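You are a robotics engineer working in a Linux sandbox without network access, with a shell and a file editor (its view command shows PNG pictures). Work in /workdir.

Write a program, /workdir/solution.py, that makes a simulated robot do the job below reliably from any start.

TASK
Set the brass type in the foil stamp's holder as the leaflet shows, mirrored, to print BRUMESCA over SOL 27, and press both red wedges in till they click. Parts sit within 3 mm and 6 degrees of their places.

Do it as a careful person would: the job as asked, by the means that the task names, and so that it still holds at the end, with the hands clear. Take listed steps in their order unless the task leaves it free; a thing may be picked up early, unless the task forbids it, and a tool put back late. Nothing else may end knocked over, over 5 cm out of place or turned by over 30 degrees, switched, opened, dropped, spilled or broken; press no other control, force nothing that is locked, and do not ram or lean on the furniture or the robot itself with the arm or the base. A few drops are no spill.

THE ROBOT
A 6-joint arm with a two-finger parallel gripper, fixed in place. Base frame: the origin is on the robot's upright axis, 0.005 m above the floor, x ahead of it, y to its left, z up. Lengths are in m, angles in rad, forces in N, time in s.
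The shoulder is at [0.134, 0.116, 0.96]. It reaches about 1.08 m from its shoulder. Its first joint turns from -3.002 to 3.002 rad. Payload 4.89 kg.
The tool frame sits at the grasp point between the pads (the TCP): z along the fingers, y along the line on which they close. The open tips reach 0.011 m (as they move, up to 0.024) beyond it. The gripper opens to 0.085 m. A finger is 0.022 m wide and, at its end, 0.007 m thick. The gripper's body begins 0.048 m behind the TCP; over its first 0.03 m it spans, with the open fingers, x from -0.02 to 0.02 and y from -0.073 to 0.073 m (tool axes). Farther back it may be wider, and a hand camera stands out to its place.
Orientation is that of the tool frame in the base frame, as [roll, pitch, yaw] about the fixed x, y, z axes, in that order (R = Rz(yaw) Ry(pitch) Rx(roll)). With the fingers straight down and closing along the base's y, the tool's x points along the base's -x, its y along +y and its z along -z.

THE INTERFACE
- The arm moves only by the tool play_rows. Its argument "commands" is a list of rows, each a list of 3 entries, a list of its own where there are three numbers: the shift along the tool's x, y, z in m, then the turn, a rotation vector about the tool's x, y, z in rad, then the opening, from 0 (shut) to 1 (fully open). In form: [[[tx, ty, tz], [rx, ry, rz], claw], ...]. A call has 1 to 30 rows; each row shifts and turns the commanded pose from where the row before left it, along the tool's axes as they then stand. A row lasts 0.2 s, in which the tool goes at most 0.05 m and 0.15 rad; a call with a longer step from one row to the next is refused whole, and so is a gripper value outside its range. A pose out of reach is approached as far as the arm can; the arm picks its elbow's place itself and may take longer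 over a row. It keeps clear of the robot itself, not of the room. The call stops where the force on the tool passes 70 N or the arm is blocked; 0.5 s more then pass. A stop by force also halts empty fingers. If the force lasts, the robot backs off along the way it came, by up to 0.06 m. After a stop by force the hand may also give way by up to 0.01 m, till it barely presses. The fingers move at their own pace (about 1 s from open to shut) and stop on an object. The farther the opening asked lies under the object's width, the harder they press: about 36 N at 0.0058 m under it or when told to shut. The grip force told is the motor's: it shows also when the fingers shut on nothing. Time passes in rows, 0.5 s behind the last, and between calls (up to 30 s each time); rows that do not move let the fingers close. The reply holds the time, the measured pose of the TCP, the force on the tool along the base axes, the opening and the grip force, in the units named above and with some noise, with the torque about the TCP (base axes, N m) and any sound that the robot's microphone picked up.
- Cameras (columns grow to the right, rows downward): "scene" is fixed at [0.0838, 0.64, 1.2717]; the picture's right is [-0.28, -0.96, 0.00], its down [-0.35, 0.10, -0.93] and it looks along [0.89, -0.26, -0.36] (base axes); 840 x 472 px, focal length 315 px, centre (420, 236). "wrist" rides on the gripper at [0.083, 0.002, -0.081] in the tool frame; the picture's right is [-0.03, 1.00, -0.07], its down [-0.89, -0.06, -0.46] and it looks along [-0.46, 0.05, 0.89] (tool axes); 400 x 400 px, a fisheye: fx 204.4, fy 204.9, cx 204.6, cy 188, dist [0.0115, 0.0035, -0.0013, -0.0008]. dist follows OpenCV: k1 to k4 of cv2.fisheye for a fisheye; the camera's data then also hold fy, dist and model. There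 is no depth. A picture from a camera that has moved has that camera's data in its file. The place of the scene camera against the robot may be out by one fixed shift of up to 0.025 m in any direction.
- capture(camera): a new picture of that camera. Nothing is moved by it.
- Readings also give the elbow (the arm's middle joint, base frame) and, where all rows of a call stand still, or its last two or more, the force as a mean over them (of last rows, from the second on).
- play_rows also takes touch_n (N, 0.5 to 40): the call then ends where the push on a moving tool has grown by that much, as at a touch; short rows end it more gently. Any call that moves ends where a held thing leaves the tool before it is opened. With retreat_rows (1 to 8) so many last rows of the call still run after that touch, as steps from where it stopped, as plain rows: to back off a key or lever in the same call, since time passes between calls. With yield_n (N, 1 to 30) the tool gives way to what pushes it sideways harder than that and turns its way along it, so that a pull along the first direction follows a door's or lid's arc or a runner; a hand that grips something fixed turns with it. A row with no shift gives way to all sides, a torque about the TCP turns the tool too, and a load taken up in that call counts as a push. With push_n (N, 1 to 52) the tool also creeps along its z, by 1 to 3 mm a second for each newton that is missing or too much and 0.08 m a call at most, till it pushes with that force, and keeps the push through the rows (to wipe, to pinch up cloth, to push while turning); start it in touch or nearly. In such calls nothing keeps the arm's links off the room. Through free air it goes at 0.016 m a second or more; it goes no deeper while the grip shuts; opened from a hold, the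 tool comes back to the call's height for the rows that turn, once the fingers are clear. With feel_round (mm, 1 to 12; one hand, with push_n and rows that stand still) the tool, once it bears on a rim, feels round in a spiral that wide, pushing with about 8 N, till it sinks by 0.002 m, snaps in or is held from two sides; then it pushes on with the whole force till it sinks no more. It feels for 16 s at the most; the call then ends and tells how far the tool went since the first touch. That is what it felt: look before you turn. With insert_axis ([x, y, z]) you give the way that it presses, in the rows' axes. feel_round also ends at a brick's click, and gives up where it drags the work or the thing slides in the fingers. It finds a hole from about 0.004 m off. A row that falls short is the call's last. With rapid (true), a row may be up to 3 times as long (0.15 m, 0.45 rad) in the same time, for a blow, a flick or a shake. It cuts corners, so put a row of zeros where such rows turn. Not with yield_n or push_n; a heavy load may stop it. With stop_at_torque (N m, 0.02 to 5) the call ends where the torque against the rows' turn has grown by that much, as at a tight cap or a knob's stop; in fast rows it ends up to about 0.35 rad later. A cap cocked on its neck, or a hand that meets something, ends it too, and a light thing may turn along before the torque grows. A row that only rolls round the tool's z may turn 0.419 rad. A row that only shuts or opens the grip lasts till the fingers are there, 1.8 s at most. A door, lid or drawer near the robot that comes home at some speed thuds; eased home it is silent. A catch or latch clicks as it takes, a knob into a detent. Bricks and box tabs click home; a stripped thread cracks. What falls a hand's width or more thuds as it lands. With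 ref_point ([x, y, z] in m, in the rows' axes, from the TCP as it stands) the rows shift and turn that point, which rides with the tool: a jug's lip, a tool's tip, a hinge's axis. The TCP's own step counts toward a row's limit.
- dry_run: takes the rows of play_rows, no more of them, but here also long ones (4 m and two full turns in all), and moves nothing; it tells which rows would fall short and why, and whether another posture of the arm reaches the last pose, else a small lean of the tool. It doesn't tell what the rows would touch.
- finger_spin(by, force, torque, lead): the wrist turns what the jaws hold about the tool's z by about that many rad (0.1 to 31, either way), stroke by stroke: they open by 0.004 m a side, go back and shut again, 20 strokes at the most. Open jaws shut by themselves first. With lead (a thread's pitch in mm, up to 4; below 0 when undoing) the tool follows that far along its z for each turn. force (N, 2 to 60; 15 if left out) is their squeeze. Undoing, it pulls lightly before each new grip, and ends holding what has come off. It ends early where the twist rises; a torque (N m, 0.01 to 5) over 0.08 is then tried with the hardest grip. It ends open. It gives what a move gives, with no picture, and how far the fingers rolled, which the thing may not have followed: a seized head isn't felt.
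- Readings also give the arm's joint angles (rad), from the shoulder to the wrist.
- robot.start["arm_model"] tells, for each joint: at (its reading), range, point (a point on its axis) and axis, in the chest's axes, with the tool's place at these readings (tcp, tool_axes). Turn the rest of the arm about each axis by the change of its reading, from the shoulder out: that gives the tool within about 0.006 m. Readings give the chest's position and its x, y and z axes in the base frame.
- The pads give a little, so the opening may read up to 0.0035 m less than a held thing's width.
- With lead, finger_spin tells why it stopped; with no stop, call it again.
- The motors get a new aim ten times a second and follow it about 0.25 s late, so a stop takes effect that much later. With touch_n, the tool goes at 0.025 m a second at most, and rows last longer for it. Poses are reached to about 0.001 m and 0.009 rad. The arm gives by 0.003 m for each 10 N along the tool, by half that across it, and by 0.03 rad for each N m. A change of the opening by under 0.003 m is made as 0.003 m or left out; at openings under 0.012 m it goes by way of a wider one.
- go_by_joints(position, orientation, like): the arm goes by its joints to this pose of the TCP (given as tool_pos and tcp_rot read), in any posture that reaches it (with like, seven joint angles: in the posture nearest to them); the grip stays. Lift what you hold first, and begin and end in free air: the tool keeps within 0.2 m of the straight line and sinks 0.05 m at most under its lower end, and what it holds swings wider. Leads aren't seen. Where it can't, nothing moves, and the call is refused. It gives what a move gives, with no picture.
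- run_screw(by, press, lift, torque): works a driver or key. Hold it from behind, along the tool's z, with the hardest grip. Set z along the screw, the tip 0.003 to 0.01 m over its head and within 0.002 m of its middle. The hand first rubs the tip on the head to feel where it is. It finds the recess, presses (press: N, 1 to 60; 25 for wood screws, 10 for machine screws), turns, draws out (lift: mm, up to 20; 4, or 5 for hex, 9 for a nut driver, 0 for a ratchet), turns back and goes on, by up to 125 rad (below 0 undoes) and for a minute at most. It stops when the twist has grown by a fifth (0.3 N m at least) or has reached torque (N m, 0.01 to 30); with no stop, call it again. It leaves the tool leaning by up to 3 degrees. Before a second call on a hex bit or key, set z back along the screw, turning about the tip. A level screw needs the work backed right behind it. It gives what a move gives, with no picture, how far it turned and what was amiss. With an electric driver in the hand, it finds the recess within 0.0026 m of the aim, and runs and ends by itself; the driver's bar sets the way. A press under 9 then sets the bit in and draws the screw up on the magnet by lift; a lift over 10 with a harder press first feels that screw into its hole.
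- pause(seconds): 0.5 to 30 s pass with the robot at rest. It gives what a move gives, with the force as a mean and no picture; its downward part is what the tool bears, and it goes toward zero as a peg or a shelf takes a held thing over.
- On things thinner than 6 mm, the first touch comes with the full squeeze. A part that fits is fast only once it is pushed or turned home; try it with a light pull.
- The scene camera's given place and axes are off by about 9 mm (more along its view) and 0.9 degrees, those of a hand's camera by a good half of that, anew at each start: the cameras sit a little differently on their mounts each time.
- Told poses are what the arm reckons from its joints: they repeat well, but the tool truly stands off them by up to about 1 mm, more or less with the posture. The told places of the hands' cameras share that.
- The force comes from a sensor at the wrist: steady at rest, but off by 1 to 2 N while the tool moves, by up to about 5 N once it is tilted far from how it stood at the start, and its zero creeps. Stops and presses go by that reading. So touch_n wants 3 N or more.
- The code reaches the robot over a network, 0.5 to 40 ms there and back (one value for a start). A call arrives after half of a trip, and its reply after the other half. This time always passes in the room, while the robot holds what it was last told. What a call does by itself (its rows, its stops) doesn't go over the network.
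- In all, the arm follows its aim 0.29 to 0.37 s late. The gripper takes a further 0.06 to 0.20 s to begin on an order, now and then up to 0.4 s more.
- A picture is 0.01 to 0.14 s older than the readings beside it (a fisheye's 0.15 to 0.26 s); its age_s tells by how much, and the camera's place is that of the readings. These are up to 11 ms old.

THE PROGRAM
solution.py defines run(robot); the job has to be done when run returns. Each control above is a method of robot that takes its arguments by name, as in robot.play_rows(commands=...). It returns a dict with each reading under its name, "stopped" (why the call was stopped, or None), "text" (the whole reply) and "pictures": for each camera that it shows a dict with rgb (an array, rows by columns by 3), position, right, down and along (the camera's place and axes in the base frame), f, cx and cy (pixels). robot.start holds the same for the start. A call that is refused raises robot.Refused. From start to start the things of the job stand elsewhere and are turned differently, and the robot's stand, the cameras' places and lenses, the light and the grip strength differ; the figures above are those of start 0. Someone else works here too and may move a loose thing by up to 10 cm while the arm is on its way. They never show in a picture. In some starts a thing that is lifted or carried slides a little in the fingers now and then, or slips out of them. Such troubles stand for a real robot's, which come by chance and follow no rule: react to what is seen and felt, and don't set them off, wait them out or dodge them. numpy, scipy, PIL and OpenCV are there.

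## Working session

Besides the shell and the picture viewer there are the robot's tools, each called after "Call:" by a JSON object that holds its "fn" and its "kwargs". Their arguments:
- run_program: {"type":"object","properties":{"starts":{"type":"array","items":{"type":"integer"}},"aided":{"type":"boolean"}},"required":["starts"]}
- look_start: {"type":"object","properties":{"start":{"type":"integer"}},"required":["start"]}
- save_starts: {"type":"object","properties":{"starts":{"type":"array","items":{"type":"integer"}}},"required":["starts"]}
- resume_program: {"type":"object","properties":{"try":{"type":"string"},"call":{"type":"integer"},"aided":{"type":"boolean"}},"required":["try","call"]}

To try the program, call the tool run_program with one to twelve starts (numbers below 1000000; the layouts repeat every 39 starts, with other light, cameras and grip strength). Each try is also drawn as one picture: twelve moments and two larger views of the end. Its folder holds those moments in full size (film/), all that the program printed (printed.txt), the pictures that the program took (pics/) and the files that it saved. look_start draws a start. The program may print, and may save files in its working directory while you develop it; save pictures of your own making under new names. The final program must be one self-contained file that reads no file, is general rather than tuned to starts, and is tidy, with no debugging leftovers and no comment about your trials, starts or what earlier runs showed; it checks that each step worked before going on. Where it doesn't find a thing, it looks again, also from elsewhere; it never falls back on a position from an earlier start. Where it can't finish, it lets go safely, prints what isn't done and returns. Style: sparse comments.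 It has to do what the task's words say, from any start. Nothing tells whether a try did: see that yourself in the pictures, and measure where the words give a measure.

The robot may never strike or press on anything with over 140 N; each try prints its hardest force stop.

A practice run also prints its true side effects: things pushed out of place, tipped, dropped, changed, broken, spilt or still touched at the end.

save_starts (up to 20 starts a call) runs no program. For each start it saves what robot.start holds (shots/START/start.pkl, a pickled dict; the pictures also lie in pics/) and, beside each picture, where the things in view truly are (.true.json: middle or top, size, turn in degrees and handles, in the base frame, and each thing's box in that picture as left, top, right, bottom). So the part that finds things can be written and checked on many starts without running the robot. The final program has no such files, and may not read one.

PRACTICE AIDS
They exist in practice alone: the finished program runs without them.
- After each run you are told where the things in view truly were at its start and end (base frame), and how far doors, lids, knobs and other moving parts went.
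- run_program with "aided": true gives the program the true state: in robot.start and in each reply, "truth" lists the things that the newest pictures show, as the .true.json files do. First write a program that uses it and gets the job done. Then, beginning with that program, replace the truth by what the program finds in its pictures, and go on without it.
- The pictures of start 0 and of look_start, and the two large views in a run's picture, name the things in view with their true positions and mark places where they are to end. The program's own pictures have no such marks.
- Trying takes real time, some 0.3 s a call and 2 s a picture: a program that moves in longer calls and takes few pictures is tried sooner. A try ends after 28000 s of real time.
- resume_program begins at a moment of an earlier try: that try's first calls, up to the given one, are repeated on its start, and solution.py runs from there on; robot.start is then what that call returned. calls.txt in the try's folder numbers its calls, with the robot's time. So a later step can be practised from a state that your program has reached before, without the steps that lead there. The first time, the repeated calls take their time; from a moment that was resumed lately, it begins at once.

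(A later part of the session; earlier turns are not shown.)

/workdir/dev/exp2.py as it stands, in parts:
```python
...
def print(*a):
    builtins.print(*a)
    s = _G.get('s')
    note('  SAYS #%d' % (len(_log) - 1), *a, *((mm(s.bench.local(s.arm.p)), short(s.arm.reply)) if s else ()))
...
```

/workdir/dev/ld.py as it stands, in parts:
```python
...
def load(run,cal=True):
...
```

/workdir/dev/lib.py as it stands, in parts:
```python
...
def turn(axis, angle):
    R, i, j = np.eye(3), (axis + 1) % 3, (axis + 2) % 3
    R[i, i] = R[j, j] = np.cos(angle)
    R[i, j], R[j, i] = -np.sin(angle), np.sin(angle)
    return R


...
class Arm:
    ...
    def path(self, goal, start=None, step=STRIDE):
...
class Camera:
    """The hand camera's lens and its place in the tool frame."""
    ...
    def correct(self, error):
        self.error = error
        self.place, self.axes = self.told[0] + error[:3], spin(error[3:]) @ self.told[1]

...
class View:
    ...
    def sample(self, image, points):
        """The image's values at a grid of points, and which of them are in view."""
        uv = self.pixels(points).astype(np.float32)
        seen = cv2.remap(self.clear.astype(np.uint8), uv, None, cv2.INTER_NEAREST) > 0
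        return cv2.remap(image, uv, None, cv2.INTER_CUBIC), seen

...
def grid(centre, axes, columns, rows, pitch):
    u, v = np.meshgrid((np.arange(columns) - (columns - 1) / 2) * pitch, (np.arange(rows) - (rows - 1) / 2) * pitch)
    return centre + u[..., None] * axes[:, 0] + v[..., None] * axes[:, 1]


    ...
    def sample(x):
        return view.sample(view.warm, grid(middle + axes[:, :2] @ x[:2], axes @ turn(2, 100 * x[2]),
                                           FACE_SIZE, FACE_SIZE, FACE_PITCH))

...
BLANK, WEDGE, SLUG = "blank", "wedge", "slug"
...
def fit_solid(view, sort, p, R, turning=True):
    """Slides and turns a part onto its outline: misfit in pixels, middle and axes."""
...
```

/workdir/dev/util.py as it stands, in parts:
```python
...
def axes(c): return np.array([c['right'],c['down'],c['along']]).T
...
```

Call:
{"fn": "run_program", "kwargs": {"starts": [57,58,59,60,61,62,63,64], "aided": true}}

```text
start 57: the program ran to its end; ended at 89 s after 47 calls; force stops 0; side effects: none; picture: runs/040_start57/film.png
truly, at the start (base frame, m): letter b slug middle [0.434, 0.604, 0.756], turned 28.0 degrees; letter r slug middle [0.122, 0.589, 0.756], turned 92.0 degrees; letter u slug middle [0.239, 0.569, 0.756], turned -46.0 degrees; letter m slug middle [0.594, 0.68, 0.756], turned 58.0 degrees; letter e slug middle [0.756, 0.794, 0.756], turned -114.0 degrees; letter s slug middle [0.51, 0.601, 0.756], turned 105.0 degrees; letter c slug middle [0.56, 0.6, 0.756], turned 43.0 degrees; letter a slug middle [0.03, 0.77, 0.756], turned 128.0 degrees; letter s slug middle [0.01, 0.646, 0.756], turned 162.0 degrees; letter o slug middle [0.34, 0.747, 0.756], turned -3.0 degrees; letter l slug middle [0.401, 0.547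, 0.756], turned 41.0 degrees; blank slug middle [0.707, 0.725, 0.753], turned 36.0 degrees; figure two slug middle [0.309, 0.522, 0.756], turned -161.0 degrees; figure seven slug middle [0.228, 0.75, 0.756], turned -138.0 degrees; locking wedge middle [0.531, 0.819, 0.752], turned -132.0 degrees; locking wedge middle [0.24, 0.493, 0.752], turned -79.0 degrees
truly, at the end (base frame, m): letter b slug middle [0.434, 0.604, 0.756], turned 28.0 degrees; letter r slug middle [0.122, 0.589, 0.756], turned 92.0 degrees; letter u slug middle [0.239, 0.569, 0.756], turned -46.0 degrees; letter m slug middle [0.594, 0.68, 0.756], turned 58.0 degrees; letter e slug middle [0.756, 0.794, 0.756], turned -114.0 degrees; letter s slug middle [0.51, 0.601, 0.756], turned 105.0 degrees; letter c slug middle [0.56, 0.6, 0.756], turned 43.0 degrees; letter a slug middle [0.03, 0.77, 0.756], turned 128.0 degrees; letter s slug middle [0.01, 0.646, 0.756], turned 162.0 degrees; letter o slug middle [0.34, 0.747, 0.756], turned -3.0 degrees; letter l slug middle [0.401, 0.547, 0.756], turned 41.0 degrees; blank slug middle [0.707, 0.725, 0.753], turned 36.0 degrees; figure two slug middle [0.309, 0.522, 0.756], turned -161.0 degrees; figure seven slug middle [0.228, 0.75, 0.756], turned -138.0 degrees; locking wedge middle [0.531, 0.819, 0.752], turned -132.0 degrees; locking wedge middle [0.24, 0.493, 0.752], turned -79.0 degrees
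Not done: there is no free way for the arm.
Still to set: B, R, U, M, E, S, C, A, wedge, S, O, L, blank, 2, 7, wedge
Wedges still to press: 2

start 58: the program ran to its end; ended at 171 s after 96 calls; force stops 0; side effects: none; picture: runs/040_start58/film.png
truly, at the start (base frame, m): letter r slug middle [0.821, 0.241, 0.746], turned -14.0 degrees; letter u slug middle [0.737, 0.358, 0.746], turned 129.0 degrees; letter m slug middle [0.378, 0.483, 0.746], turned -161.0 degrees; letter e slug middle [0.624, 0.222, 0.746], turned -116.0 degrees; letter s slug middle [0.506, 0.549, 0.746], turned 70.0 degrees; letter c slug middle [0.228, 0.502, 0.746], turned -167.0 degrees; letter a slug middle [0.684, 0.238, 0.746], turned 27.0 degrees; letter s slug middle [0.312, 0.377, 0.746], turned -29.0 degrees; letter o slug middle [0.502, 0.248, 0.746], turned 176.0 degrees; letter l slug middle [0.444, 0.366, 0.746], turned -150.0 degrees; blank slug middle [0.548, 0.272, 0.743], turned 95.0 degrees; figure two slug middle [0.653, 0.269, 0.746], turned 97.0 degrees; figure seven slug middle [0.209, 0.466, 0.746], turned 72.0 degrees; locking wedge middle [0.312, 0.566, 0.742], turned -136.0 degrees; locking wedge middle [0.694, 0.395, 0.742], turned -5.0 degrees; letter p slug middle [0.309, 0.47, 0.746], turned 33.0 degrees
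truly, at the end (base frame, m): letter r slug middle [0.821, 0.241, 0.746], turned -14.0 degrees; letter u slug middle [0.737, 0.358, 0.746], turned 129.0 degrees; letter m slug middle [0.378, 0.483, 0.746], turned -161.0 degrees; letter e slug middle [0.624, 0.222, 0.746], turned -116.0 degrees; letter s slug middle [0.506, 0.549, 0.746], turned 70.0 degrees; letter c slug middle [0.228, 0.502, 0.746], turned -167.0 degrees; letter a slug middle [0.684, 0.238, 0.746], turned 27.0 degrees; letter s slug middle [0.312, 0.377, 0.746], turned -29.0 degrees; letter o slug middle [0.502, 0.248, 0.746], turned 176.0 degrees; letter l slug middle [0.444, 0.366, 0.746], turned -150.0 degrees; blank slug middle [0.551, 0.288, 0.744], turned -153.0 degrees; figure two slug middle [0.653, 0.269, 0.746], turned 97.0 degrees; figure seven slug middle [0.209, 0.466, 0.746], turned 72.0 degrees; locking wedge middle [0.312, 0.566, 0.742], turned -136.0 degrees; locking wedge middle [0.694, 0.395, 0.742], turned -5.0 degrees; letter p slug middle [0.309, 0.47, 0.746], turned 33.0 degrees
Both lines are set and locked.

start 59: the program ran to its end; ended at 187 s after 105 calls; force stops 0; side effects: none; picture: runs/040_start59/film.png
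truly, at the start (base frame, m): letter b slug middle [0.745, -0.265, 0.743], turned -69.0 degrees; letter r slug middle [0.737, -0.18, 0.743], turned -57.0 degrees; letter u slug middle [0.643, 0.043, 0.743], turned 112.0 degrees; letter m slug middle [0.899, -0.244, 0.743], turned -15.0 degrees; letter e slug middle [0.731, 0.068, 0.743], turned 97.0 degrees; letter s slug middle [0.819, -0.243, 0.743], turned -63.0 degrees; letter c slug middle [0.641, -0.101, 0.743], turned -58.0 degrees; letter a slug middle [0.713, -0.311, 0.743], turned 128.0 degrees; letter s slug middle [0.748, -0.116, 0.743], turned 99.0 degrees; letter o slug middle [0.722, -0.401, 0.743], turned 36.0 degrees; letter l slug middle [0.884, -0.014, 0.743], turned -47.0 degrees; blank slug middle [0.78, -0.303, 0.74], turned 120.0 degrees; figure two slug middle [0.667, 0.248, 0.743], turned -76.0 degrees; figure seven slug middle [0.753, 0.251, 0.743], turned 116.0 degrees; locking wedge middle [0.811, 0.128, 0.739], turned 112.0 degrees; locking wedge middle [0.686, -0.117, 0.739], turned -173.0 degrees
truly, at the end (base frame, m): 
Both lines are set and locked.

start 60: the program ran to its end; ended at 220 s after 122 calls; force stops 0; side effects: none; picture: runs/040_start60/film.png
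truly, at the start (base frame, m): letter b slug middle [0.301, 0.776, 0.75], turned -86.0 degrees; letter r slug middle [0.445, 0.589, 0.75], turned -75.0 degrees; letter u slug middle [0.632, 0.786, 0.75], turned -177.0 degrees; letter m slug middle [0.705, 0.619, 0.75], turned 107.0 degrees; letter e slug middle [0.356, 0.782, 0.75], turned 69.0 degrees; letter s slug middle [0.553, 0.537, 0.75], turned -26.0 degrees; letter c slug middle [0.075, 0.558, 0.75], turned -153.0 degrees; letter a slug middle [0.018, 0.573, 0.75], turned -57.0 degrees; letter s slug middle [0.343, 0.583, 0.75], turned 47.0 degrees; letter o slug middle [0.123, 0.71, 0.75], turned -170.0 degrees; letter l slug middle [0.522, 0.753, 0.75], turned 166.0 degrees; blank slug middle [0.234, 0.53, 0.747], turned 158.0 degrees; figure two slug middle [0.288, 0.581, 0.75], turned 45.0 degrees; figure seven slug middle [0.181, 0.672, 0.75], turned -130.0 degrees; locking wedge middle [0.574, 0.656, 0.746], turned 7.0 degrees; locking wedge middle [0.066, 0.716, 0.746], turned -62.0 degrees
truly, at the end (base frame, m): 
Both lines are set and locked.

start 61: the program ran to its end; ended at 169 s after 94 calls; force stops 0; side effects: none; picture: runs/040_start61/film.png
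truly, at the start (base frame, m): letter b slug middle [0.208, 0.436, 0.753], turned 169.0 degrees; letter r slug middle [0.383, 0.453, 0.753], turned -171.0 degrees; letter u slug middle [0.503, 0.599, 0.753], turned -142.0 degrees; letter m slug middle [0.481, 0.662, 0.753], turned -22.0 degrees; letter e slug middle [0.437, 0.556, 0.753], turned 154.0 degrees; letter s slug middle [0.047, 0.503, 0.753], turned 173.0 degrees; letter c slug middle [0.566, 0.519, 0.753], turned -7.0 degrees; letter a slug middle [0.027, 0.634, 0.753], turned 90.0 degrees; letter s slug middle [0.398, 0.686, 0.753], turned 70.0 degrees; letter o slug middle [0.162, 0.59, 0.753], turned 50.0 degrees; letter l slug middle [0.624, 0.736, 0.753], turned -150.0 degrees; blank slug middle [0.299, 0.68, 0.75], turned -128.0 degrees; figure two slug middle [0.46, 0.471, 0.753], turned -38.0 degrees; figure seven slug middle [0.114, 0.598, 0.753], turned 65.0 degrees; locking wedge middle [0.247, 0.48, 0.749], turned 55.0 degrees; locking wedge middle [0.18, 0.498, 0.749], turned 68.0 degrees
truly, at the end (base frame, m): letter b slug middle [0.208, 0.436, 0.753], turned 169.0 degrees; letter r slug middle [0.383, 0.453, 0.753], turned -171.0 degrees; letter u slug middle [0.503, 0.599, 0.753], turned -142.0 degrees; letter m slug middle [0.481, 0.662, 0.753], turned -22.0 degrees; letter e slug middle [0.437, 0.556, 0.753], turned 154.0 degrees; letter s slug middle [0.047, 0.503, 0.753], turned 173.0 degrees; letter c slug middle [0.566, 0.519, 0.753], turned -7.0 degrees; letter a slug middle [0.027, 0.634, 0.753], turned 90.0 degrees; letter s slug middle [0.398, 0.686, 0.753], turned 70.0 degrees; letter o slug middle [0.162, 0.59, 0.753], turned 50.0 degrees; letter l slug middle [0.624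, 0.736, 0.753], turned -150.0 degrees; blank slug middle [0.318, 0.455, 0.751], turned -172.0 degrees; figure two slug middle [0.46, 0.471, 0.753], turned -38.0 degrees; figure seven slug middle [0.114, 0.598, 0.753], turned 65.0 degrees; locking wedge middle [0.247, 0.48, 0.749], turned 55.0 degrees; locking wedge middle [0.18, 0.498, 0.749], turned 68.0 degrees
Both lines are set and locked.

start 62: the program ran to its end; ended at 173 s after 96 calls; force stops 0; side effects: none; picture: runs/040_start62/film.png
truly, at the start (base frame, m): letter b slug middle [0.861, 0.293, 0.753], turned 112.0 degrees; letter r slug middle [0.665, 0.203, 0.753], turned -165.0 degrees; letter u slug middle [0.811, 0.347, 0.753], turned -33.0 degrees; letter m slug middle [0.497, 0.554, 0.753], turned -116.0 degrees; letter e slug middle [0.915, 0.19, 0.753], turned 83.0 degrees; letter s slug middle [0.61, 0.387, 0.753], turned 102.0 degrees; letter c slug middle [0.962, 0.215, 0.753], turned 16.0 degrees; letter a slug middle [0.73, 0.203, 0.753], turned 24.0 degrees; letter s slug middle [0.899, 0.074, 0.753], turned -66.0 degrees; letter o slug middle [0.556, 0.386, 0.753], turned 77.0 degrees; letter l slug middle [0.985, 0.078, 0.753], turned 0.0 degrees; blank slug middle [0.864, 0.115, 0.751], turned 158.0 degrees; figure two slug middle [0.689, 0.429, 0.753], turned 91.0 degrees; figure seven slug middle [0.603, 0.261, 0.753], turned 146.0 degrees; locking wedge middle [1.046, 0.136, 0.749], turned 114.0 degrees; locking wedge middle [0.601, 0.524, 0.749], turned 83.0 degrees
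truly, at the end (base frame, m): letter b slug middle [0.861, 0.293, 0.753], turned 112.0 degrees; letter r slug middle [0.665, 0.203, 0.753], turned -165.0 degrees; letter u slug middle [0.811, 0.347, 0.753], turned -33.0 degrees; letter m slug middle [0.497, 0.554, 0.753], turned -116.0 degrees; letter e slug middle [0.915, 0.19, 0.753], turned 83.0 degrees; letter s slug middle [0.61, 0.387, 0.753], turned 102.0 degrees; letter c slug middle [0.962, 0.215, 0.753], turned 16.0 degrees; letter a slug middle [0.73, 0.203, 0.753], turned 24.0 degrees; letter s slug middle [0.899, 0.074, 0.753], turned -66.0 degrees; letter o slug middle [0.556, 0.386, 0.753], turned 77.0 degrees; letter l slug middle [0.985, 0.078, 0.753], turned 0.0 degrees; blank slug middle [0.85, 0.144, 0.751], turned -158.0 degrees; figure two slug middle [0.689, 0.429, 0.753], turned 91.0 degrees; figure seven slug middle [0.603, 0.261, 0.753], turned 146.0 degrees; locking wedge middle [1.046, 0.136, 0.749], turned 114.0 degrees; locking wedge middle [0.601, 0.524, 0.749], turned 83.0 degrees
Both lines are set and locked.

start 63: the program ran to its end; ended at 185 s after 105 calls; force stops 0; side effects: none; picture: runs/040_start63/film.png
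truly, at the start (base frame, m): letter b slug middle [0.344, 0.519, 0.748], turned -175.0 degrees; letter r slug middle [0.582, 0.197, 0.748], turned -13.0 degrees; letter u slug middle [0.469, 0.406, 0.748], turned -170.0 degrees; letter m slug middle [0.638, 0.11, 0.748], turned 127.0 degrees; letter e slug middle [0.713, 0.185, 0.748], turned 162.0 degrees; letter s slug middle [0.313, 0.47, 0.748], turned -177.0 degrees; letter c slug middle [0.722, 0.299, 0.748], turned -176.0 degrees; letter a slug middle [0.689, 0.153, 0.748], turned 34.0 degrees; letter s slug middle [0.529, 0.241, 0.748], turned -32.0 degrees; letter o slug middle [0.359, 0.423, 0.748], turned 85.0 degrees; letter l slug middle [0.742, 0.127, 0.748], turned 60.0 degrees; blank slug middle [0.415, 0.486, 0.745], turned 84.0 degrees; figure two slug middle [0.43, 0.427, 0.748], turned 131.0 degrees; figure seven slug middle [0.889, 0.142, 0.748], turned 173.0 degrees; locking wedge middle [0.498, 0.207, 0.744], turned 79.0 degrees; locking wedge middle [0.821, 0.107, 0.744], turned 95.0 degrees
truly, at the end (base frame, m): 
Both lines are set and locked.

start 64: the program ran to its end; ended at 164 s after 92 calls; force stops 0; side effects: none; picture: runs/040_start64/film.png
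truly, at the start (base frame, m): letter b slug middle [0.573, 0.504, 0.761], turned 65.0 degrees; letter r slug middle [0.858, 0.379, 0.761], turned 7.0 degrees; letter u slug middle [0.547, 0.271, 0.761], turned 51.0 degrees; letter m slug middle [0.455, 0.371, 0.761], turned 85.0 degrees; letter e slug middle [0.43, 0.424, 0.761], turned 15.0 degrees; letter s slug middle [0.742, 0.264, 0.761], turned 96.0 degrees; letter c slug middle [0.381, 0.644, 0.761], turned -48.0 degrees; letter a slug middle [0.624, 0.516, 0.761], turned -128.0 degrees; letter s slug middle [0.5, 0.457, 0.761], turned 46.0 degrees; letter o slug middle [0.589, 0.328, 0.761], turned 37.0 degrees; letter l slug middle [0.562, 0.774, 0.761], turned -151.0 degrees; blank slug middle [0.674, 0.51, 0.759], turned 74.0 degrees; figure two slug middle [0.815, 0.405, 0.761], turned 100.0 degrees; figure seven slug middle [0.823, 0.26, 0.761], turned -91.0 degrees; locking wedge middle [0.805, 0.185, 0.757], turned 165.0 degrees; locking wedge middle [0.473, 0.531, 0.757], turned 137.0 degrees
truly, at the end (base frame, m): letter b slug middle [0.573, 0.504, 0.761], turned 65.0 degrees; letter r slug middle [0.858, 0.379, 0.761], turned 7.0 degrees; letter u slug middle [0.547, 0.271, 0.761], turned 51.0 degrees; letter m slug middle [0.455, 0.371, 0.761], turned 85.0 degrees; letter e slug middle [0.43, 0.424, 0.761], turned 15.0 degrees; letter s slug middle [0.742, 0.264, 0.761], turned 96.0 degrees; letter c slug middle [0.381, 0.644, 0.761], turned -48.0 degrees; letter a slug middle [0.626, 0.582, 0.761], turned -126.0 degrees; letter s slug middle [0.5, 0.457, 0.761], turned 46.0 degrees; letter o slug middle [0.589, 0.328, 0.761], turned 37.0 degrees; letter l slug middle [0.562, 0.774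, 0.761], turned -151.0 degrees; blank slug middle [0.54, 0.384, 0.759], turned -16.0 degrees; figure two slug middle [0.815, 0.405, 0.761], turned 100.0 degrees; figure seven slug middle [0.823, 0.26, 0.761], turned -91.0 degrees; locking wedge middle [0.805, 0.185, 0.757], turned 165.0 degrees; locking wedge middle [0.473, 0.531, 0.757], turned 137.0 degrees
Both lines are set and locked.
```

```bash
cd /workdir; cat runs/040_start57/notes.txt | cut -c1-220; grep -h "CLOSE\|SAYS" runs/040_start{58,59,60,61,62,63,64}/notes.txt | cut -c1-120; sed -n '/^class Bench/,$p' dev/p7_bench.py | sed -n '1,135p'; sed -n 1,22p dev/p7_bench.py
```

```text
holder [0.3856 0.6774 0.7442 0.0423] [ 0.0016  0.0016  0.0043 -0.0027  0.0072 -0.0008] [-86.  110.2   0. ]
  SURVEY #16 (-0.02, 0.21) 18
  inspect #19 blank  [322.9  34.7   9. ] [0. 0. 1.] [('blank slug', [-0.3, 0.7, 0.2], 0)] 18
CLOSE up 20 [  1.4   0.9 110.4] [('blank slug', 0)]
  SAYS #20 Not done: there is no free way for the arm. [242.7  32.2  85.9] 87.5 f[-0.3, 0.3, -0.1] w0.0399 
  SAYS #20 Still to set: B, R, U, M, E, S, C, A, wedge, S, O, L, blank, 2, 7, wedge [242.7  32.2  85.9] 87.5 f[-0.3, 0.3, -0.1] w0.0399 
  SAYS #20 Wedges still to press: 2 [242.7  32.2  85.9] 87.5 f[-0.3, 0.3, -0.1] w0.0399 
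END 89.3 21 10
CLOSE up 20 [ 0.8  0.4 89.8] [('blank slug', 0)]
CLOSE up 21 [ 1.5  1.3 99.6] [('blank slug', 0)]
CLOSE down 34 [-0.4 -0.3 89.4] [('blank slug', 180)]
CLOSE down 35 [ 0.6  0.4 99.5] [('blank slug', 180)]
  SAYS #35 Both lines are set and locked. [ -50.4 -164.4   84.9] 169.8 f[-0.5, -0.1, 0.5] w0.0399 
CLOSE up 26 [ 0.6  0.1 89.8] [('blank slug', 0)]
CLOSE up 27 [ 1.1  0.6 79.3] [('blank slug', 0)]
CLOSE down 38 [-0.6 -0.2 90.6] []
CLOSE down 39 [ 0.1  1.4 80.3] []
  SAYS #39 Both lines are set and locked. [-141.7  -32.1   85.7] 185.4 f[-0.7, 0.1, -0.3] w0.0401 
CLOSE up 33 [ 1.3 -0.1 90.8] [('blank slug', 0)]
CLOSE up 34 [ 2.2  1.  80.5] [('blank slug', 0)]
CLOSE down 46 [ 0.2  0.5 89.6] []
CLOSE down 47 [ 1.6  0.9 79.6] []
  SAYS #47 Both lines are set and locked. [-191.7  -58.9   85.3] 218.7 f[-1.9, 0.6, -1.1] w0.04 
CLOSE up 21 [ 1.1  0.5 89.4] [('blank slug', 0)]
CLOSE up 22 [ 1.9  1.8 79.3] [('blank slug', 0)]
CLOSE down 33 [ 1.  -0.1 89.7] [('blank slug', 180)]
CLOSE down 34 [ 1.8  0.8 79.6] [('blank slug', 180)]
  SAYS #34 Both lines are set and locked. [  91.3 -104.3   84.4] 167.2 f[0.7, -1.3, -0.8] w0.04 
CLOSE up 20 [ 2.6  1.7 91.6] [('blank slug', 0)]
CLOSE up 21 [ 4.   2.5 81.2] [('blank slug', 0)]
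CLOSE down 34 [-1.1  0.  89.7] [('blank slug', 180)]
CLOSE down 35 [ 0.   1.1 80. ] [('blank slug', 180)]
  SAYS #35 Both lines are set and locked. [ 233.  -117.3   84.4] 171.5 f[0.3, 0.4, 0.4] w0.04 
CLOSE up 26 [ 1.4 -0.3 89. ] [('blank slug', 0)]
CLOSE up 27 [ 2.  -0.1 79. ] [('blank slug', 0)]
CLOSE down 38 [ 0.5 -1.3 90. ] []
CLOSE down 39 [ 1.3  0.1 81. ] []
  SAYS #39 Both lines are set and locked. [-293.2  108.5   85.4] 183.5 f[-0.1, 0.5, -0.9] w0.04 
CLOSE up 20 [  0.3   0.8 111. ] [('blank slug', 0)]
CLOSE up 21 [ 1.9  2.2 80.7] [('blank slug', 0)]
CLOSE down 32 [ 0.3 -1.3 90. ] [('blank slug', 180)]
CLOSE down 33 [ 0.9 -0.  99.6] [('blank slug', 180)]
  SAYS #33 Both lines are set and locked. [-126.5  -14.2   84.8] 162.0 f[-0.4, 0.3, -0.1] w0.04 
class Bench:
    """What lies where around the holder, and how much room that leaves for the arm."""

    def __init__(self, arm, holder, leaflet):
        self.arm, self.holder, self.leaflet = arm, holder, leaflet
        self.level, self.axes = holder[2], turn(2, holder[3])
        self.marks = [self.point(MARK - half, y, 0.01) for y, half in CHANNELS]
        self.loose, self.set, self.missed_at = [], [], []
        self.setbacks = 0

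    def local(self, points):
        return into_frame(self.holder, points)

    def point(self, x, y, z):
        return from_frame(self.holder, [x, y, z])

    def furniture_distance(self, points):
        x, y, z = into_frame(self.leaflet, points).T
        width, depth, height = LEAFLET_SIZE
        front = z * np.sin(LEAFLET_LEAN) - y * np.cos(LEAFLET_LEAN)
        leaflet = outside(np.column_stack([abs(x) - width / 2, front, y - depth, z - height]))
        return np.minimum(leaflet - 0.001, box_distance(self.local(points), EQUIPMENT))

    def holder_distance(self, q):
        boxes = [((-x, -y, -1), (x, y, z)) for x, y, z in (PLATE, (*EAR[:2], 0.009))]
        boxes += [((-half - END_RAIL, y - RAIL_OUTER, -1), (half + END_RAIL, y + RAIL_OUTER, RAIL_TOP)) for y, half in CHANNELS]
        boxes += [self.local(part.p) + np.outer([-1, 1], [0.008, 0.01, 0.012]) for part in self.set]
        return box_distance(q, np.array(boxes))

    def beside_holder(self, p):
        """How far a point lies outside the holder's outline."""
        return np.minimum(*(outside(abs(self.local(p)[..., :2]) - size[:2]) for size in (PLATE, EAR)))

    def parts_distance(self, q, but):
        others = self.local(np.array([part.p for part in self.loose if part is not but] + [-UP]))
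        d = q[:, None] - others
        return outside(np.dstack([norm(d[..., :2], axis=2) - 0.013, d[..., 2] - 0.012])).min(axis=1)

    def gap(self, p, R, opening, but=None):
        """The least room around the arm at a pose; -1 out of reach."""
        if not self.arm.reaches(p, R):
            return -1.0
        balls = hand_balls(round(opening, 3))
        links = self.arm.links(p, R)
        points = np.vstack([p + balls[:, :3] @ R.T, links])
        q = self.local(points)
        room = np.min([q[:, 2], self.furniture_distance(points), self.holder_distance(q), self.parts_distance(q, but)], axis=0)
        return float(np.min(room - np.append(balls[:, 3], [0.06] * len(links))))

    def route(self, goal, but=None):
        """Poses from where the arm is to a goal, drawn back and up as far as the way needs."""
        arm = self.arm
        opening = max(arm.opening, arm.width)
        retreats = ((0, 0), (0.02, 0.01), (0.06, 0.01), (0.12, 0.02), (0.06, 0.1), (0.2, 0.04), (0.3, 0.08))
        ends = (arm.aim_p, arm.aim_R), goal
        stops = {(k, i): (p + self.axes @ [0, -np.clip(self.local(p)[1] + 0.15, 0, back), up], R)
                 for k, (p, R) in enumerate(ends) for i, (back, up) in enumerate(retreats)}
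        front = self.point(0, -0.13, 0.13)
        roll = np.mean([arm.posture(*end)[5] for end in ends])
        stops["front"] = front, pointing(arm.posture(front, pointing(0))[0] + np.pi + roll)

        @lru_cache(maxsize=None)
        def leg_room(a, b):
            return min(self.gap(*pose, opening, but) for pose in arm.path(stops[b], stops[a], step=0.015))

        wanted = max(min(0.008, *(self.gap(*end, opening, but) - 0.001 for end in ends)), 0)
        best = (-0.004, None)
        for via, i, j in sorted(product((0, 1), *[range(len(retreats))] * 2), key=lambda way: sum(way) + 3 * way[0]):
            way = list(dict.fromkeys([(0, 0), (0, i), *["front"] * via, (1, j), (1, 0)]))
            room = min(map(leg_room, way, way[1:]))
            if room > best[0]:
                best = room, [pose for a, b in zip(way, way[1:]) for pose in arm.path(stops[b], stops[a])]
            if room >= wanted:
                break
        if best[1] is None:
            raise Trouble("there is no free way for the arm")
        return best[1]

    def vantage(self, target, offset):
        """Places near target + offset for the camera, each with the tool's axes; handiest first."""
        arm, options = self.arm, []
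        home = (arm.shoulder - target) * [1, 1, 0]
        facing = arm.posture(target, pointing(0))[0] + np.pi
        roll = arm.posture(arm.aim_p, arm.aim_R)[5]
        for nearer, aside, higher in product((0, 0.025, 0.05, 0.09, 0.14), (0, 0.04, -0.04, 0.09, -0.09), (0, 0.02, 0.05)):
            eye = target + offset + nearer * home / norm(home) + self.axes @ [aside, 0, higher]
            if self.in_sight(eye, target):
                for lean, yaw in product((0, 0.3, 0.55, -0.25), np.append(np.linspace(-2.9, 2.9, 15), roll)):
                    cost = 30 * (nearer + abs(aside)) + 20 * higher + abs(lean) + 0.12 * abs(yaw - roll) + 0.05 * abs(yaw)
                    options.append((cost, eye, facing + yaw, lean))
        return ((eye, pointing(yaw, lean)) for _, eye, yaw, lean in sorted(options, key=lambda option: option[0]))

    def free_spots(self, part):
        """Places on the bench with room to take a part anew, best first."""
        q = grid(np.array([-0.04, -0.06, 0.01]), np.eye(3), 34, 13, 0.015).reshape(-1, 3)
        spots = from_frame(self.holder, q * [1, 1, 0])
        room = np.minimum(self.holder_distance(q), self.parts_distance(q, part))
        out = norm((spots - self.arm.shoulder)[:, :2], axis=1)
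        cost = norm(spots - part.p, axis=1) + 1.3 * norm(q, axis=1) - 15 * np.minimum(room, 0.05)
        chosen = []
        for i in np.argsort(cost + 0.06 * max(part.moves - 1, 0) * np.random.default_rng(part.moves).random(len(q))):
            if room[i] > 0.03 and 0.48 < out[i] < 0.86 and all(norm(spots[i] - s) > 0.04 for s in chosen):
                chosen.append(spots[i])
        return chosen[:12]

    def in_sight(self, eye, p):
        room = self.furniture_distance(np.linspace(p, eye, 25))
        return room.min() >= np.clip(0.8 * room[0], 0.004, 0.014)

    def shows(self, view, p):
        q, eye = self.local(p), self.local(view.eye)
        behind = (eye + (q - eye) * eye[2] / (eye[2] - q[2]))[:2]
        if coarseness(view, p) > 0.55 or np.any(behind < WORK_AREA[0]) or np.any(behind > WORK_AREA[1]):
            return False
        return self.in_sight(view.eye, p) and view.sample(view.grey, grid(p, np.eye(3), 5, 5, 0.007))[1].all()

    def cover(self, view, solids, margin):
        """The pixels that known solids take up."""
        mask = np.zeros(view.clear.shape, np.uint8)
        for sort, p, R in solids:
            if coarseness(view, p) < 1.2:
                polygon = [np.int32(np.round(outline(view, sort, p, R)))]
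                cv2.polylines(cv2.fillPoly(mask, polygon, 1), polygon, True, 1, 2 * margin)
        return mask > 0

    def single_out(self, view, part):
        """Keeps the set type and the part's neighbours out of what is judged in a view."""
        others = self.set + [other for other in self.loose if 0.017 < norm(other.p - part.p) < 0.07]
        solids = [(other.sort, other.p, other.R) if other.sort else (SLUG, other.p, turn(2, heading(other.p - part.p)))
                  for other in others]
        view.free = view.clear & ~self.cover(view, solids, 3)
        return view

    def patches(self, view, colour):
        """The middles of the patches of a colour that may be loose parts."""
# In the holder's frame: the heated last, its leads, all that stands behind and left of the bench; then the bench's top.
EQUIPMENT = np.array([((0.402, 0.061, -1), (1, 1, 0.08)), ((0.408, 0.082, -1), (1, 1, 0.185)),
                      ((0.383, -0.135, -1), (1, -0.016, 0.015)), ((-2, 0.32, -1), (2, 2, 1)), ((-2, -2, -1), (-0.7, 2, 0.3))])
WORK_AREA = ((-0.448, -0.218), (0.45, 0.33))
CARRY = 0.085


class Part:
    """A patch of brass or red on the bench; sort and axes are known once it has been inspected."""

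    def __init__(self, colour, p, view):
        self.colour, self.p, self.view = colour, p, view
        self.sort = self.R = self.readings = None
        self.askew = False
        self.failures = self.moves = 0


def box_distance(q, boxes):
    return outside(np.maximum(boxes[:, 0] - q[:, None], q[:, None] - boxes[:, 1])).min(axis=1)


def outside(excess):
```

```bash
cd /workdir/dev; cat > rim6.py <<'E'
from chk import *
import os,re
if not os.path.exists('close.pkl'):
    S=[('039_start54',26,0),('039_start54',37,1),('039_start54',43,1),('039_start54',49,1),('039_start55',26,0),('039_start55',42,1),('039_start56',20,0),('039_start56',31,1),('039_start56',42,0)]
    for d in sorted(glob.glob('/workdir/runs/040_*')):
        for l in open(d+'/notes.txt'):
            if l.startswith('CLOSE'): S.append((d.split('/')[-1],int(l.split()[2]),int(l.split()[1]=='down')))
    out=[]
    for run,i,y in S:
        L=pickle.load(open(f'/workdir/runs/{run}/log.pkl','rb'))
        cam=Camera(L[0][4],L[0][1],L[0][2]);cam.correct(L[-1][2])
        _,p,R,w,pic,tr=L[i];out.append((run,i,y,cam,pic['rgb'],p,R,w,L[-1][1][2]))
    pickle.dump(out,open('close.pkl','wb'))
C=[]
for run,i,y,cam,rgb,p,R,w,lev in pickle.load(open('close.pkl','rb')):
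    v=View(cam,rgb,p,R,w);c=v.eye*[1,1,0]+[0,0,lev+0.009]
    f=min((fit_solid(v,BLANK,c,turn(2,t)) for t in np.arange(6)*np.pi/6),key=lambda f:f[0])
    C.append((v,f[1],f[2],y,run[-2:]+'#%d'%i))
F=[]
for a in pickle.load(open('rims.pkl','rb')):
    v=View(a[7],a[8],a[9],a[10],a[11]);c=a[4]
    f=min((fit_solid(v,BLANK,np.array([*c[:2],a[6][2]+0.009]),turn(2,t)) for t in np.arange(6)*np.pi/6),key=lambda f:f[0])
    if f[0]<0.7 and norm((v.eye-f[1])[:2])<0.015: F.append((v,f[1],f[2],int(a[3]>90),''))
def strips(v,p,R):
    sides=[R@turn(2,q*np.pi/2) for q in range(4)]
    return np.array([v.sample(v.rgb,grid(p+axes@[half,0,0.0085],axes,61,41,0.0001*1)*1 if 0 else p+axes@[half,0,0.0085]+grid(np.zeros(3),axes*[1,3,1],61,41,0.0001))[0].mean(0) for axes,half in zip(sides,(0.007,0.009)*2)])
pickle.dump([[(strips(*c[:3]),c[3],c[4],(c[0].eye-c[1])[2]) for c in X] for X in (C,F)],open('strips.pkl','wb'))
E
../py rim6.py; cat > rim7.py <<'E'
import pickle,numpy as np
np.set_printoptions(linewidth=200,suppress=True)
C,F=pickle.load(open('strips.pkl','rb'))
x=(np.arange(61)-40)*0.1
def unmix(col,a=(10,18),b=(52,58)):
    return np.linalg.lstsq(np.column_stack([col[a[0]:a[1]].mean(0),col[b[0]:b[1]].mean(0)]),col.T,rcond=None)[0]
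def meas(S):
    U=np.array([unmix(c) for c in S]);d=1-U.sum(1);bench=U[:,1].mean(0)
    edge=np.interp(0.5,np.maximum.accumulate(bench),x)
    out={}
    for nm,E in (('rms',np.sqrt((d**2).mean(0))),('mean',d.mean(0)),('abs',abs(d).mean(0))):
        E=E[18:46];xx=x[18:46]
        for fr in (0.4,0.5,0.7):
            on=np.interp(fr*E.max(),np.maximum.accumulate(E),xx)
            out[nm+'on%.1f'%fr]=edge-on; out[nm+'fix%.1f'%fr]=-on
        out[nm+'cen']=edge-(E**2*xx).sum()/(E**2).sum(); out[nm+'cenfix']=-(E**2*xx).sum()/(E**2).sum()
        out[nm+'cen4']=edge-(E**4*xx).sum()/(E**4).sum()
    return out
for nm,X in (('close',C),('far',F)):
    M=[meas(c[0]) for c in X];y=np.array([c[1] for c in X])>0
    for k in M[0]:
        f=np.array([m[k] for m in M]);print(nm,k,np.sort(f[~y])[[0,(~y).sum()//2,-2,-1]].round(2),np.sort(f[y])[[0,1,y.sum()//2,-1]].round(2),round((f[y].mean()-f[~y].mean())/(f[y].std()+f[~y].std()),2))
E
../py rim7.py
```

```text
close rmson0.4 [0.35 0.76 0.84 0.87] [1.02 1.1  1.17 1.32] 2.46
close rmsfix0.4 [0.27 0.66 0.74 0.77] [1.07 1.08 1.22 1.33] 3.05
close rmson0.5 [0.29 0.71 0.78 0.81] [0.94 1.03 1.11 1.23] 2.45
close rmsfix0.5 [0.21 0.59 0.69 0.7 ] [0.99 1.02 1.16 1.24] 3.13
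close rmson0.7 [0.21 0.59 0.66 0.67] [0.79 0.89 0.97 1.15] 2.44
close rmsfix0.7 [0.12 0.48 0.56 0.58] [0.84 0.91 1.05 1.1 ] 3.31
close rmscen [-0.01  0.25  0.31  0.32] [0.28 0.31 0.48 0.55] 1.47
close rmscenfix [-0.09  0.11  0.23  0.26] [0.33 0.34 0.5  0.62] 2.23
close rmscen4 [-0.1   0.26  0.31  0.32] [0.31 0.35 0.51 0.57] 1.5
close meanon0.4 [-0.15  0.75  0.82  0.83] [1.06 1.07 1.15 1.29] 1.73
close meanfix0.4 [-0.23  0.66  0.71  0.73] [1.07 1.09 1.2  1.34] 2.22
close meanon0.5 [-0.19  0.7   0.75  0.77] [0.98 0.99 1.08 1.22] 1.74
close meanfix0.5 [-0.27  0.59  0.65  0.68] [1.02 1.03 1.14 1.23] 2.3
close meanon0.7 [-0.27  0.57  0.63  0.65] [0.83 0.85 0.94 1.13] 1.68
close meanfix0.7 [-0.35  0.47  0.53  0.56] [0.87 0.91 1.   1.07] 2.34
close meancen [-0.33  0.24  0.3   0.31] [0.28 0.3  0.47 0.54] 1.21
close meancenfix [-0.41  0.12  0.21  0.25] [0.33 0.36 0.49 0.61] 1.83
close meancen4 [-0.37  0.25  0.3   0.31] [0.3  0.34 0.51 0.55] 1.23
close abson0.4 [0.36 0.75 0.82 0.83] [1.06 1.07 1.15 1.28] 2.68
close absfix0.4 [0.28 0.66 0.71 0.73] [1.07 1.09 1.2  1.32] 3.32
close abson0.5 [0.32 0.7  0.75 0.77] [0.98 0.99 1.08 1.22] 2.73
close absfix0.5 [0.24 0.59 0.65 0.68] [1.02 1.03 1.15 1.23] 3.52
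close abson0.7 [0.24 0.57 0.63 0.65] [0.83 0.85 0.94 1.13] 2.64
close absfix0.7 [0.16 0.47 0.53 0.56] [0.87 0.91 1.   1.07] 3.72
close abscen [-0.01  0.25  0.3   0.32] [0.28 0.31 0.48 0.54] 1.53
close abscenfix [-0.09  0.12  0.21  0.25] [0.33 0.37 0.52 0.61] 2.35
close abscen4 [-0.09  0.25  0.3   0.31] [0.3  0.34 0.51 0.55] 1.51
far rmson0.4 [0.76 0.9  1.27 1.98] [1.12 1.18 1.33 1.47] 1.76
far rmsfix0.4 [0.48 0.8  1.41 1.76] [0.72 0.86 1.09 1.36] 0.74
far rmson0.5 [0.69 0.82 1.13 1.78] [0.97 1.1  1.22 1.35] 1.9
far rmsfix0.5 [0.37 0.72 1.27 1.56] [0.56 0.78 0.98 1.27] 0.73
far rmson0.7 [0.43 0.66 0.87 0.9 ] [0.38 0.93 1.04 1.11] 1.64
far rmsfix0.7 [0.16 0.56 0.88 1.  ] [-0.03  0.62  0.74  1.08] 0.59
far rmscen [0.12 0.26 0.49 0.53] [0.38 0.47 0.54 0.59] 2.21
far rmscenfix [-0.06  0.17  0.34  0.38] [-0.03  0.18  0.23  0.57] 0.55
far rmscen4 [0.04 0.21 0.39 0.45] [0.21 0.44 0.49 0.58] 1.86
far meanon0.4 [0.59 0.9  1.19 1.29] [1.02 1.21 1.32 1.48] 2.31
far meanfix0.4 [0.37 0.79 1.26 1.42] [0.62 0.88 1.09 1.35] 0.86
far meanon0.5 [0.52 0.83 1.06 1.15] [0.83 1.13 1.22 1.33] 2.23
far meanfix0.5 [0.3  0.72 1.13 1.29] [0.42 0.79 0.97 1.26] 0.78
far meanon0.7 [0.38 0.67 0.89 0.89] [0.48 0.97 1.03 1.09] 1.87
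far meanfix0.7 [0.16 0.57 0.88 1.03] [0.07 0.63 0.74 1.08] 0.63
far meancen [0.1  0.26 0.47 0.5 ] [0.33 0.47 0.54 0.6 ] 2.13
far meancenfix [-0.06  0.16  0.4   0.4 ] [-0.08  0.17  0.24  0.58] 0.56
far meancen4 [0.05 0.23 0.4  0.45] [0.17 0.44 0.51 0.59] 1.74
far abson0.4 [0.73 0.91 1.29 1.96] [1.14 1.21 1.32 1.48] 1.9
far absfix0.4 [0.5  0.8  1.42 1.74] [0.73 0.88 1.09 1.35] 0.78
far abson0.5 [0.66 0.83 1.15 1.76] [1.   1.13 1.22 1.33] 2.05
far absfix0.5 [0.4  0.72 1.29 1.54] [0.59 0.79 0.97 1.26] 0.77
far abson0.7 [0.49 0.67 0.89 0.89] [0.64 0.97 1.03 1.09] 2.35
far absfix0.7 [0.19 0.57 0.88 1.03] [0.23 0.63 0.74 1.08] 0.7
far abscen [0.11 0.27 0.49 0.5 ] [0.37 0.47 0.54 0.6 ] 2.27
far abscenfix [-0.06  0.17  0.35  0.4 ] [-0.03  0.17  0.24  0.58] 0.56
far abscen4 [0.06 0.23 0.4  0.45] [0.23 0.44 0.51 0.59] 1.92
```

```bash
cd /workdir; cat dev/ed.py; sed -n '/^class Arm/,$p' dev/p1_arm.py
```

```text
def sub(path, a, b):
    path='/workdir/dev/'+path
    s=open(path).read(); assert s.count(a)==1, (path,a,s.count(a)); open(path,'w').write(s.replace(a,b))
def between(path, a, b, new):
    path='/workdir/dev/'+path
    s=open(path).read(); i=s.index(a); j=s.index(b,i) if b else len(s); open(path,'w').write(s[:i]+new+s[j:])
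class Arm:
    """Keeps the commanded pose (aim) beside the measured one and turns goals into rows."""

    def __init__(self, robot):
        self.robot = robot
        start = robot.start
        model = start["arm_model"]
        point, axis = np.array(model["point"]), np.array(model["axis"])
        self.shoulder = np.array(start["chest position"]) + point[0]
        self.offset = (point[6] - point[0]) @ axis[1]
        self.span = sum(norm(np.cross(point[b] - point[a], axis[1])) for a, b in ((1, 3), (3, 4)))
        self.wrist_link = abs((point[6] - point[4]) @ axis[5])
        self.hand_link = abs((np.array(model["tcp"]) - point[5]) @ axis[6])
        self.clicks = 0
        self.read(start)
        self.opening = min(self.width, FULL_OPEN)
        self.aim_p, self.aim_R = self.p, self.R

    def read(self, reply):
        self.reply = reply
        self.p = np.array(reply["tool_pos"])
        self.R = Rotation.from_euler("xyz", reply["tcp_rot"]).as_matrix()
        self.force = np.array(reply["force"])
        self.width = reply["grip_width"]
        self.clicks += any(sound in str(reply.get("heard")) for sound in ("snap", "click"))

    def posture(self, p, R):
        """Base turn, the wrist's distance out, TCP height, and the three wrist angles."""
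        c = p - self.hand_link * R[:, 2] - self.shoulder
        out = np.sqrt(max(c[0] ** 2 + c[1] ** 2 - self.offset ** 2, 1e-6))
        base = heading(c) - np.arctan2(self.offset, out)
        M = turn(2, -base) @ R * [-1, 1, -1]
        pitch, side, roll = np.arctan2(M[0, 2], M[2, 2]), -np.arcsin(np.clip(M[1, 2], -1, 1)), np.arctan2(M[1, 0], M[1, 1])
        return np.array([base, out - self.wrist_link * np.cos(pitch), p[2], pitch, side, roll])

    def pose(self, posture):
        base, out, height, pitch, side, roll = posture
        R = turn(2, base) @ turn(1, pitch) @ turn(0, side) @ turn(2, roll) * [-1, 1, -1]
        p = self.shoulder + turn(2, base) @ [out + self.wrist_link * np.cos(pitch), self.offset, 0]
        p = p + self.hand_link * R[:, 2]
        return np.array([p[0], p[1], height]), R

    def reaches(self, p, R):
        _, out, _, pitch, side, roll = self.posture(p, R)
        rise = p[2] - self.hand_link * R[2, 2] + self.wrist_link * np.sin(pitch) - self.shoulder[2]
        return 0.16 < np.hypot(out, rise) < self.span - 0.005 and abs(roll) < 2.95 and abs(side) < 1.25

    def links(self, p, R):
        """Points along the wrist and the forearm."""
        base, _, _, pitch, _, _ = self.posture(p, R)
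        outer = p - self.hand_link * R[:, 2]
        inner = outer - self.wrist_link * (turn(2, base) @ turn(1, pitch))[:, 0]
        forearm = inner - self.offset * turn(2, base)[:, 1]
        return np.array([outer, inner, (inner + forearm) / 2, forearm, 0.85 * forearm + 0.15 * self.shoulder])

    def path(self, goal, start=None, step=STRIDE):
        a = self.posture(*(start or (self.aim_p, self.aim_R)))
        b = self.posture(*goal)
        probe = [self.pose(a + (b - a) * t) for t in np.linspace(0, 1, 7)]
        rows = 6 * max(max(norm(q[0] - p[0]) / step, norm(rotvec(p[1].T @ q[1])) / 0.135)
                       for p, q in zip(probe, probe[1:]))
        n = max(1, int(np.ceil(rows - 1e-6)))
        return [self.pose(a + (b - a) * (i + 1) / n) for i in range(n)]

    def play(self, poses, **options):
        """Follows the poses; True if the arm was stopped or fell short."""
        for first in range(0, len(poses), 30):
            chain = [(self.aim_p, self.aim_R)] + poses[first:first + 30]
            rows = [[(Ra.T @ (pb - pa)).tolist(), rotvec(Ra.T @ Rb).tolist(), float(self.opening / FULL_OPEN)]
                    for (pa, Ra), (pb, Rb) in zip(chain, chain[1:])]
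            self.read(self.robot.play_rows(commands=rows, **options))
            self.aim_p, self.aim_R = chain[-1]
            if self.reply["stopped"]:
                self.aim_p, self.aim_R = self.stop_pose(chain)
                return True
            if "out of reach" in self.reply["text"] and norm(self.p - self.aim_p) > 0.004:
                self.aim_p, self.aim_R = self.p, self.R
                return True
        if "push_n" in options or norm(self.p - self.aim_p) > 0.006 or norm(rotvec(self.R.T @ self.aim_R)) > 0.04:
            self.aim_p, self.aim_R = self.p, self.R
        return False

    def stop_pose(self, chain):
        if "row's line" not in self.reply["stopped"]:
            return self.p, self.R
        options = []
        for (pa, Ra), (pb, Rb) in zip(chain, chain[1:]):
            t = np.clip((self.p - pa) @ (pb - pa) / (norm(pb - pa) ** 2 + 1e-12), 0, 1)
            options.append((pa + t * (pb - pa), Ra @ spin(t * rotvec(Ra.T @ Rb))))
        return min(options, key=lambda o: norm(o[0] - self.p) + 0.1 * norm(rotvec(o[1].T @ self.R)))

    def go(self, p, R=None, step=STRIDE, rest=0, **options):
        goal = (np.array(p, float), self.aim_R if R is None else R)
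        return self.play(self.path(goal, step=step) + [goal] * rest, **options)

    def shift(self, by, **options):
        return self.go(self.aim_p + by, **options)

    def reach(self, p, R=None, **options):
        """Goes to a pose nearby, allowing for how far the tool now stands off its aim."""
        self.aim_p = self.p + np.clip(0.3 * (self.aim_p - self.p), -0.0003, 0.0003)
        self.aim_R = self.aim_R @ spin(0.3 * rotvec(self.aim_R.T @ self.R))
        return self.go(p, R, **options)

    def grip(self, opening, rest=0):
        self.opening = opening
        self.play([(self.aim_p, self.aim_R)] * (1 + rest))
```

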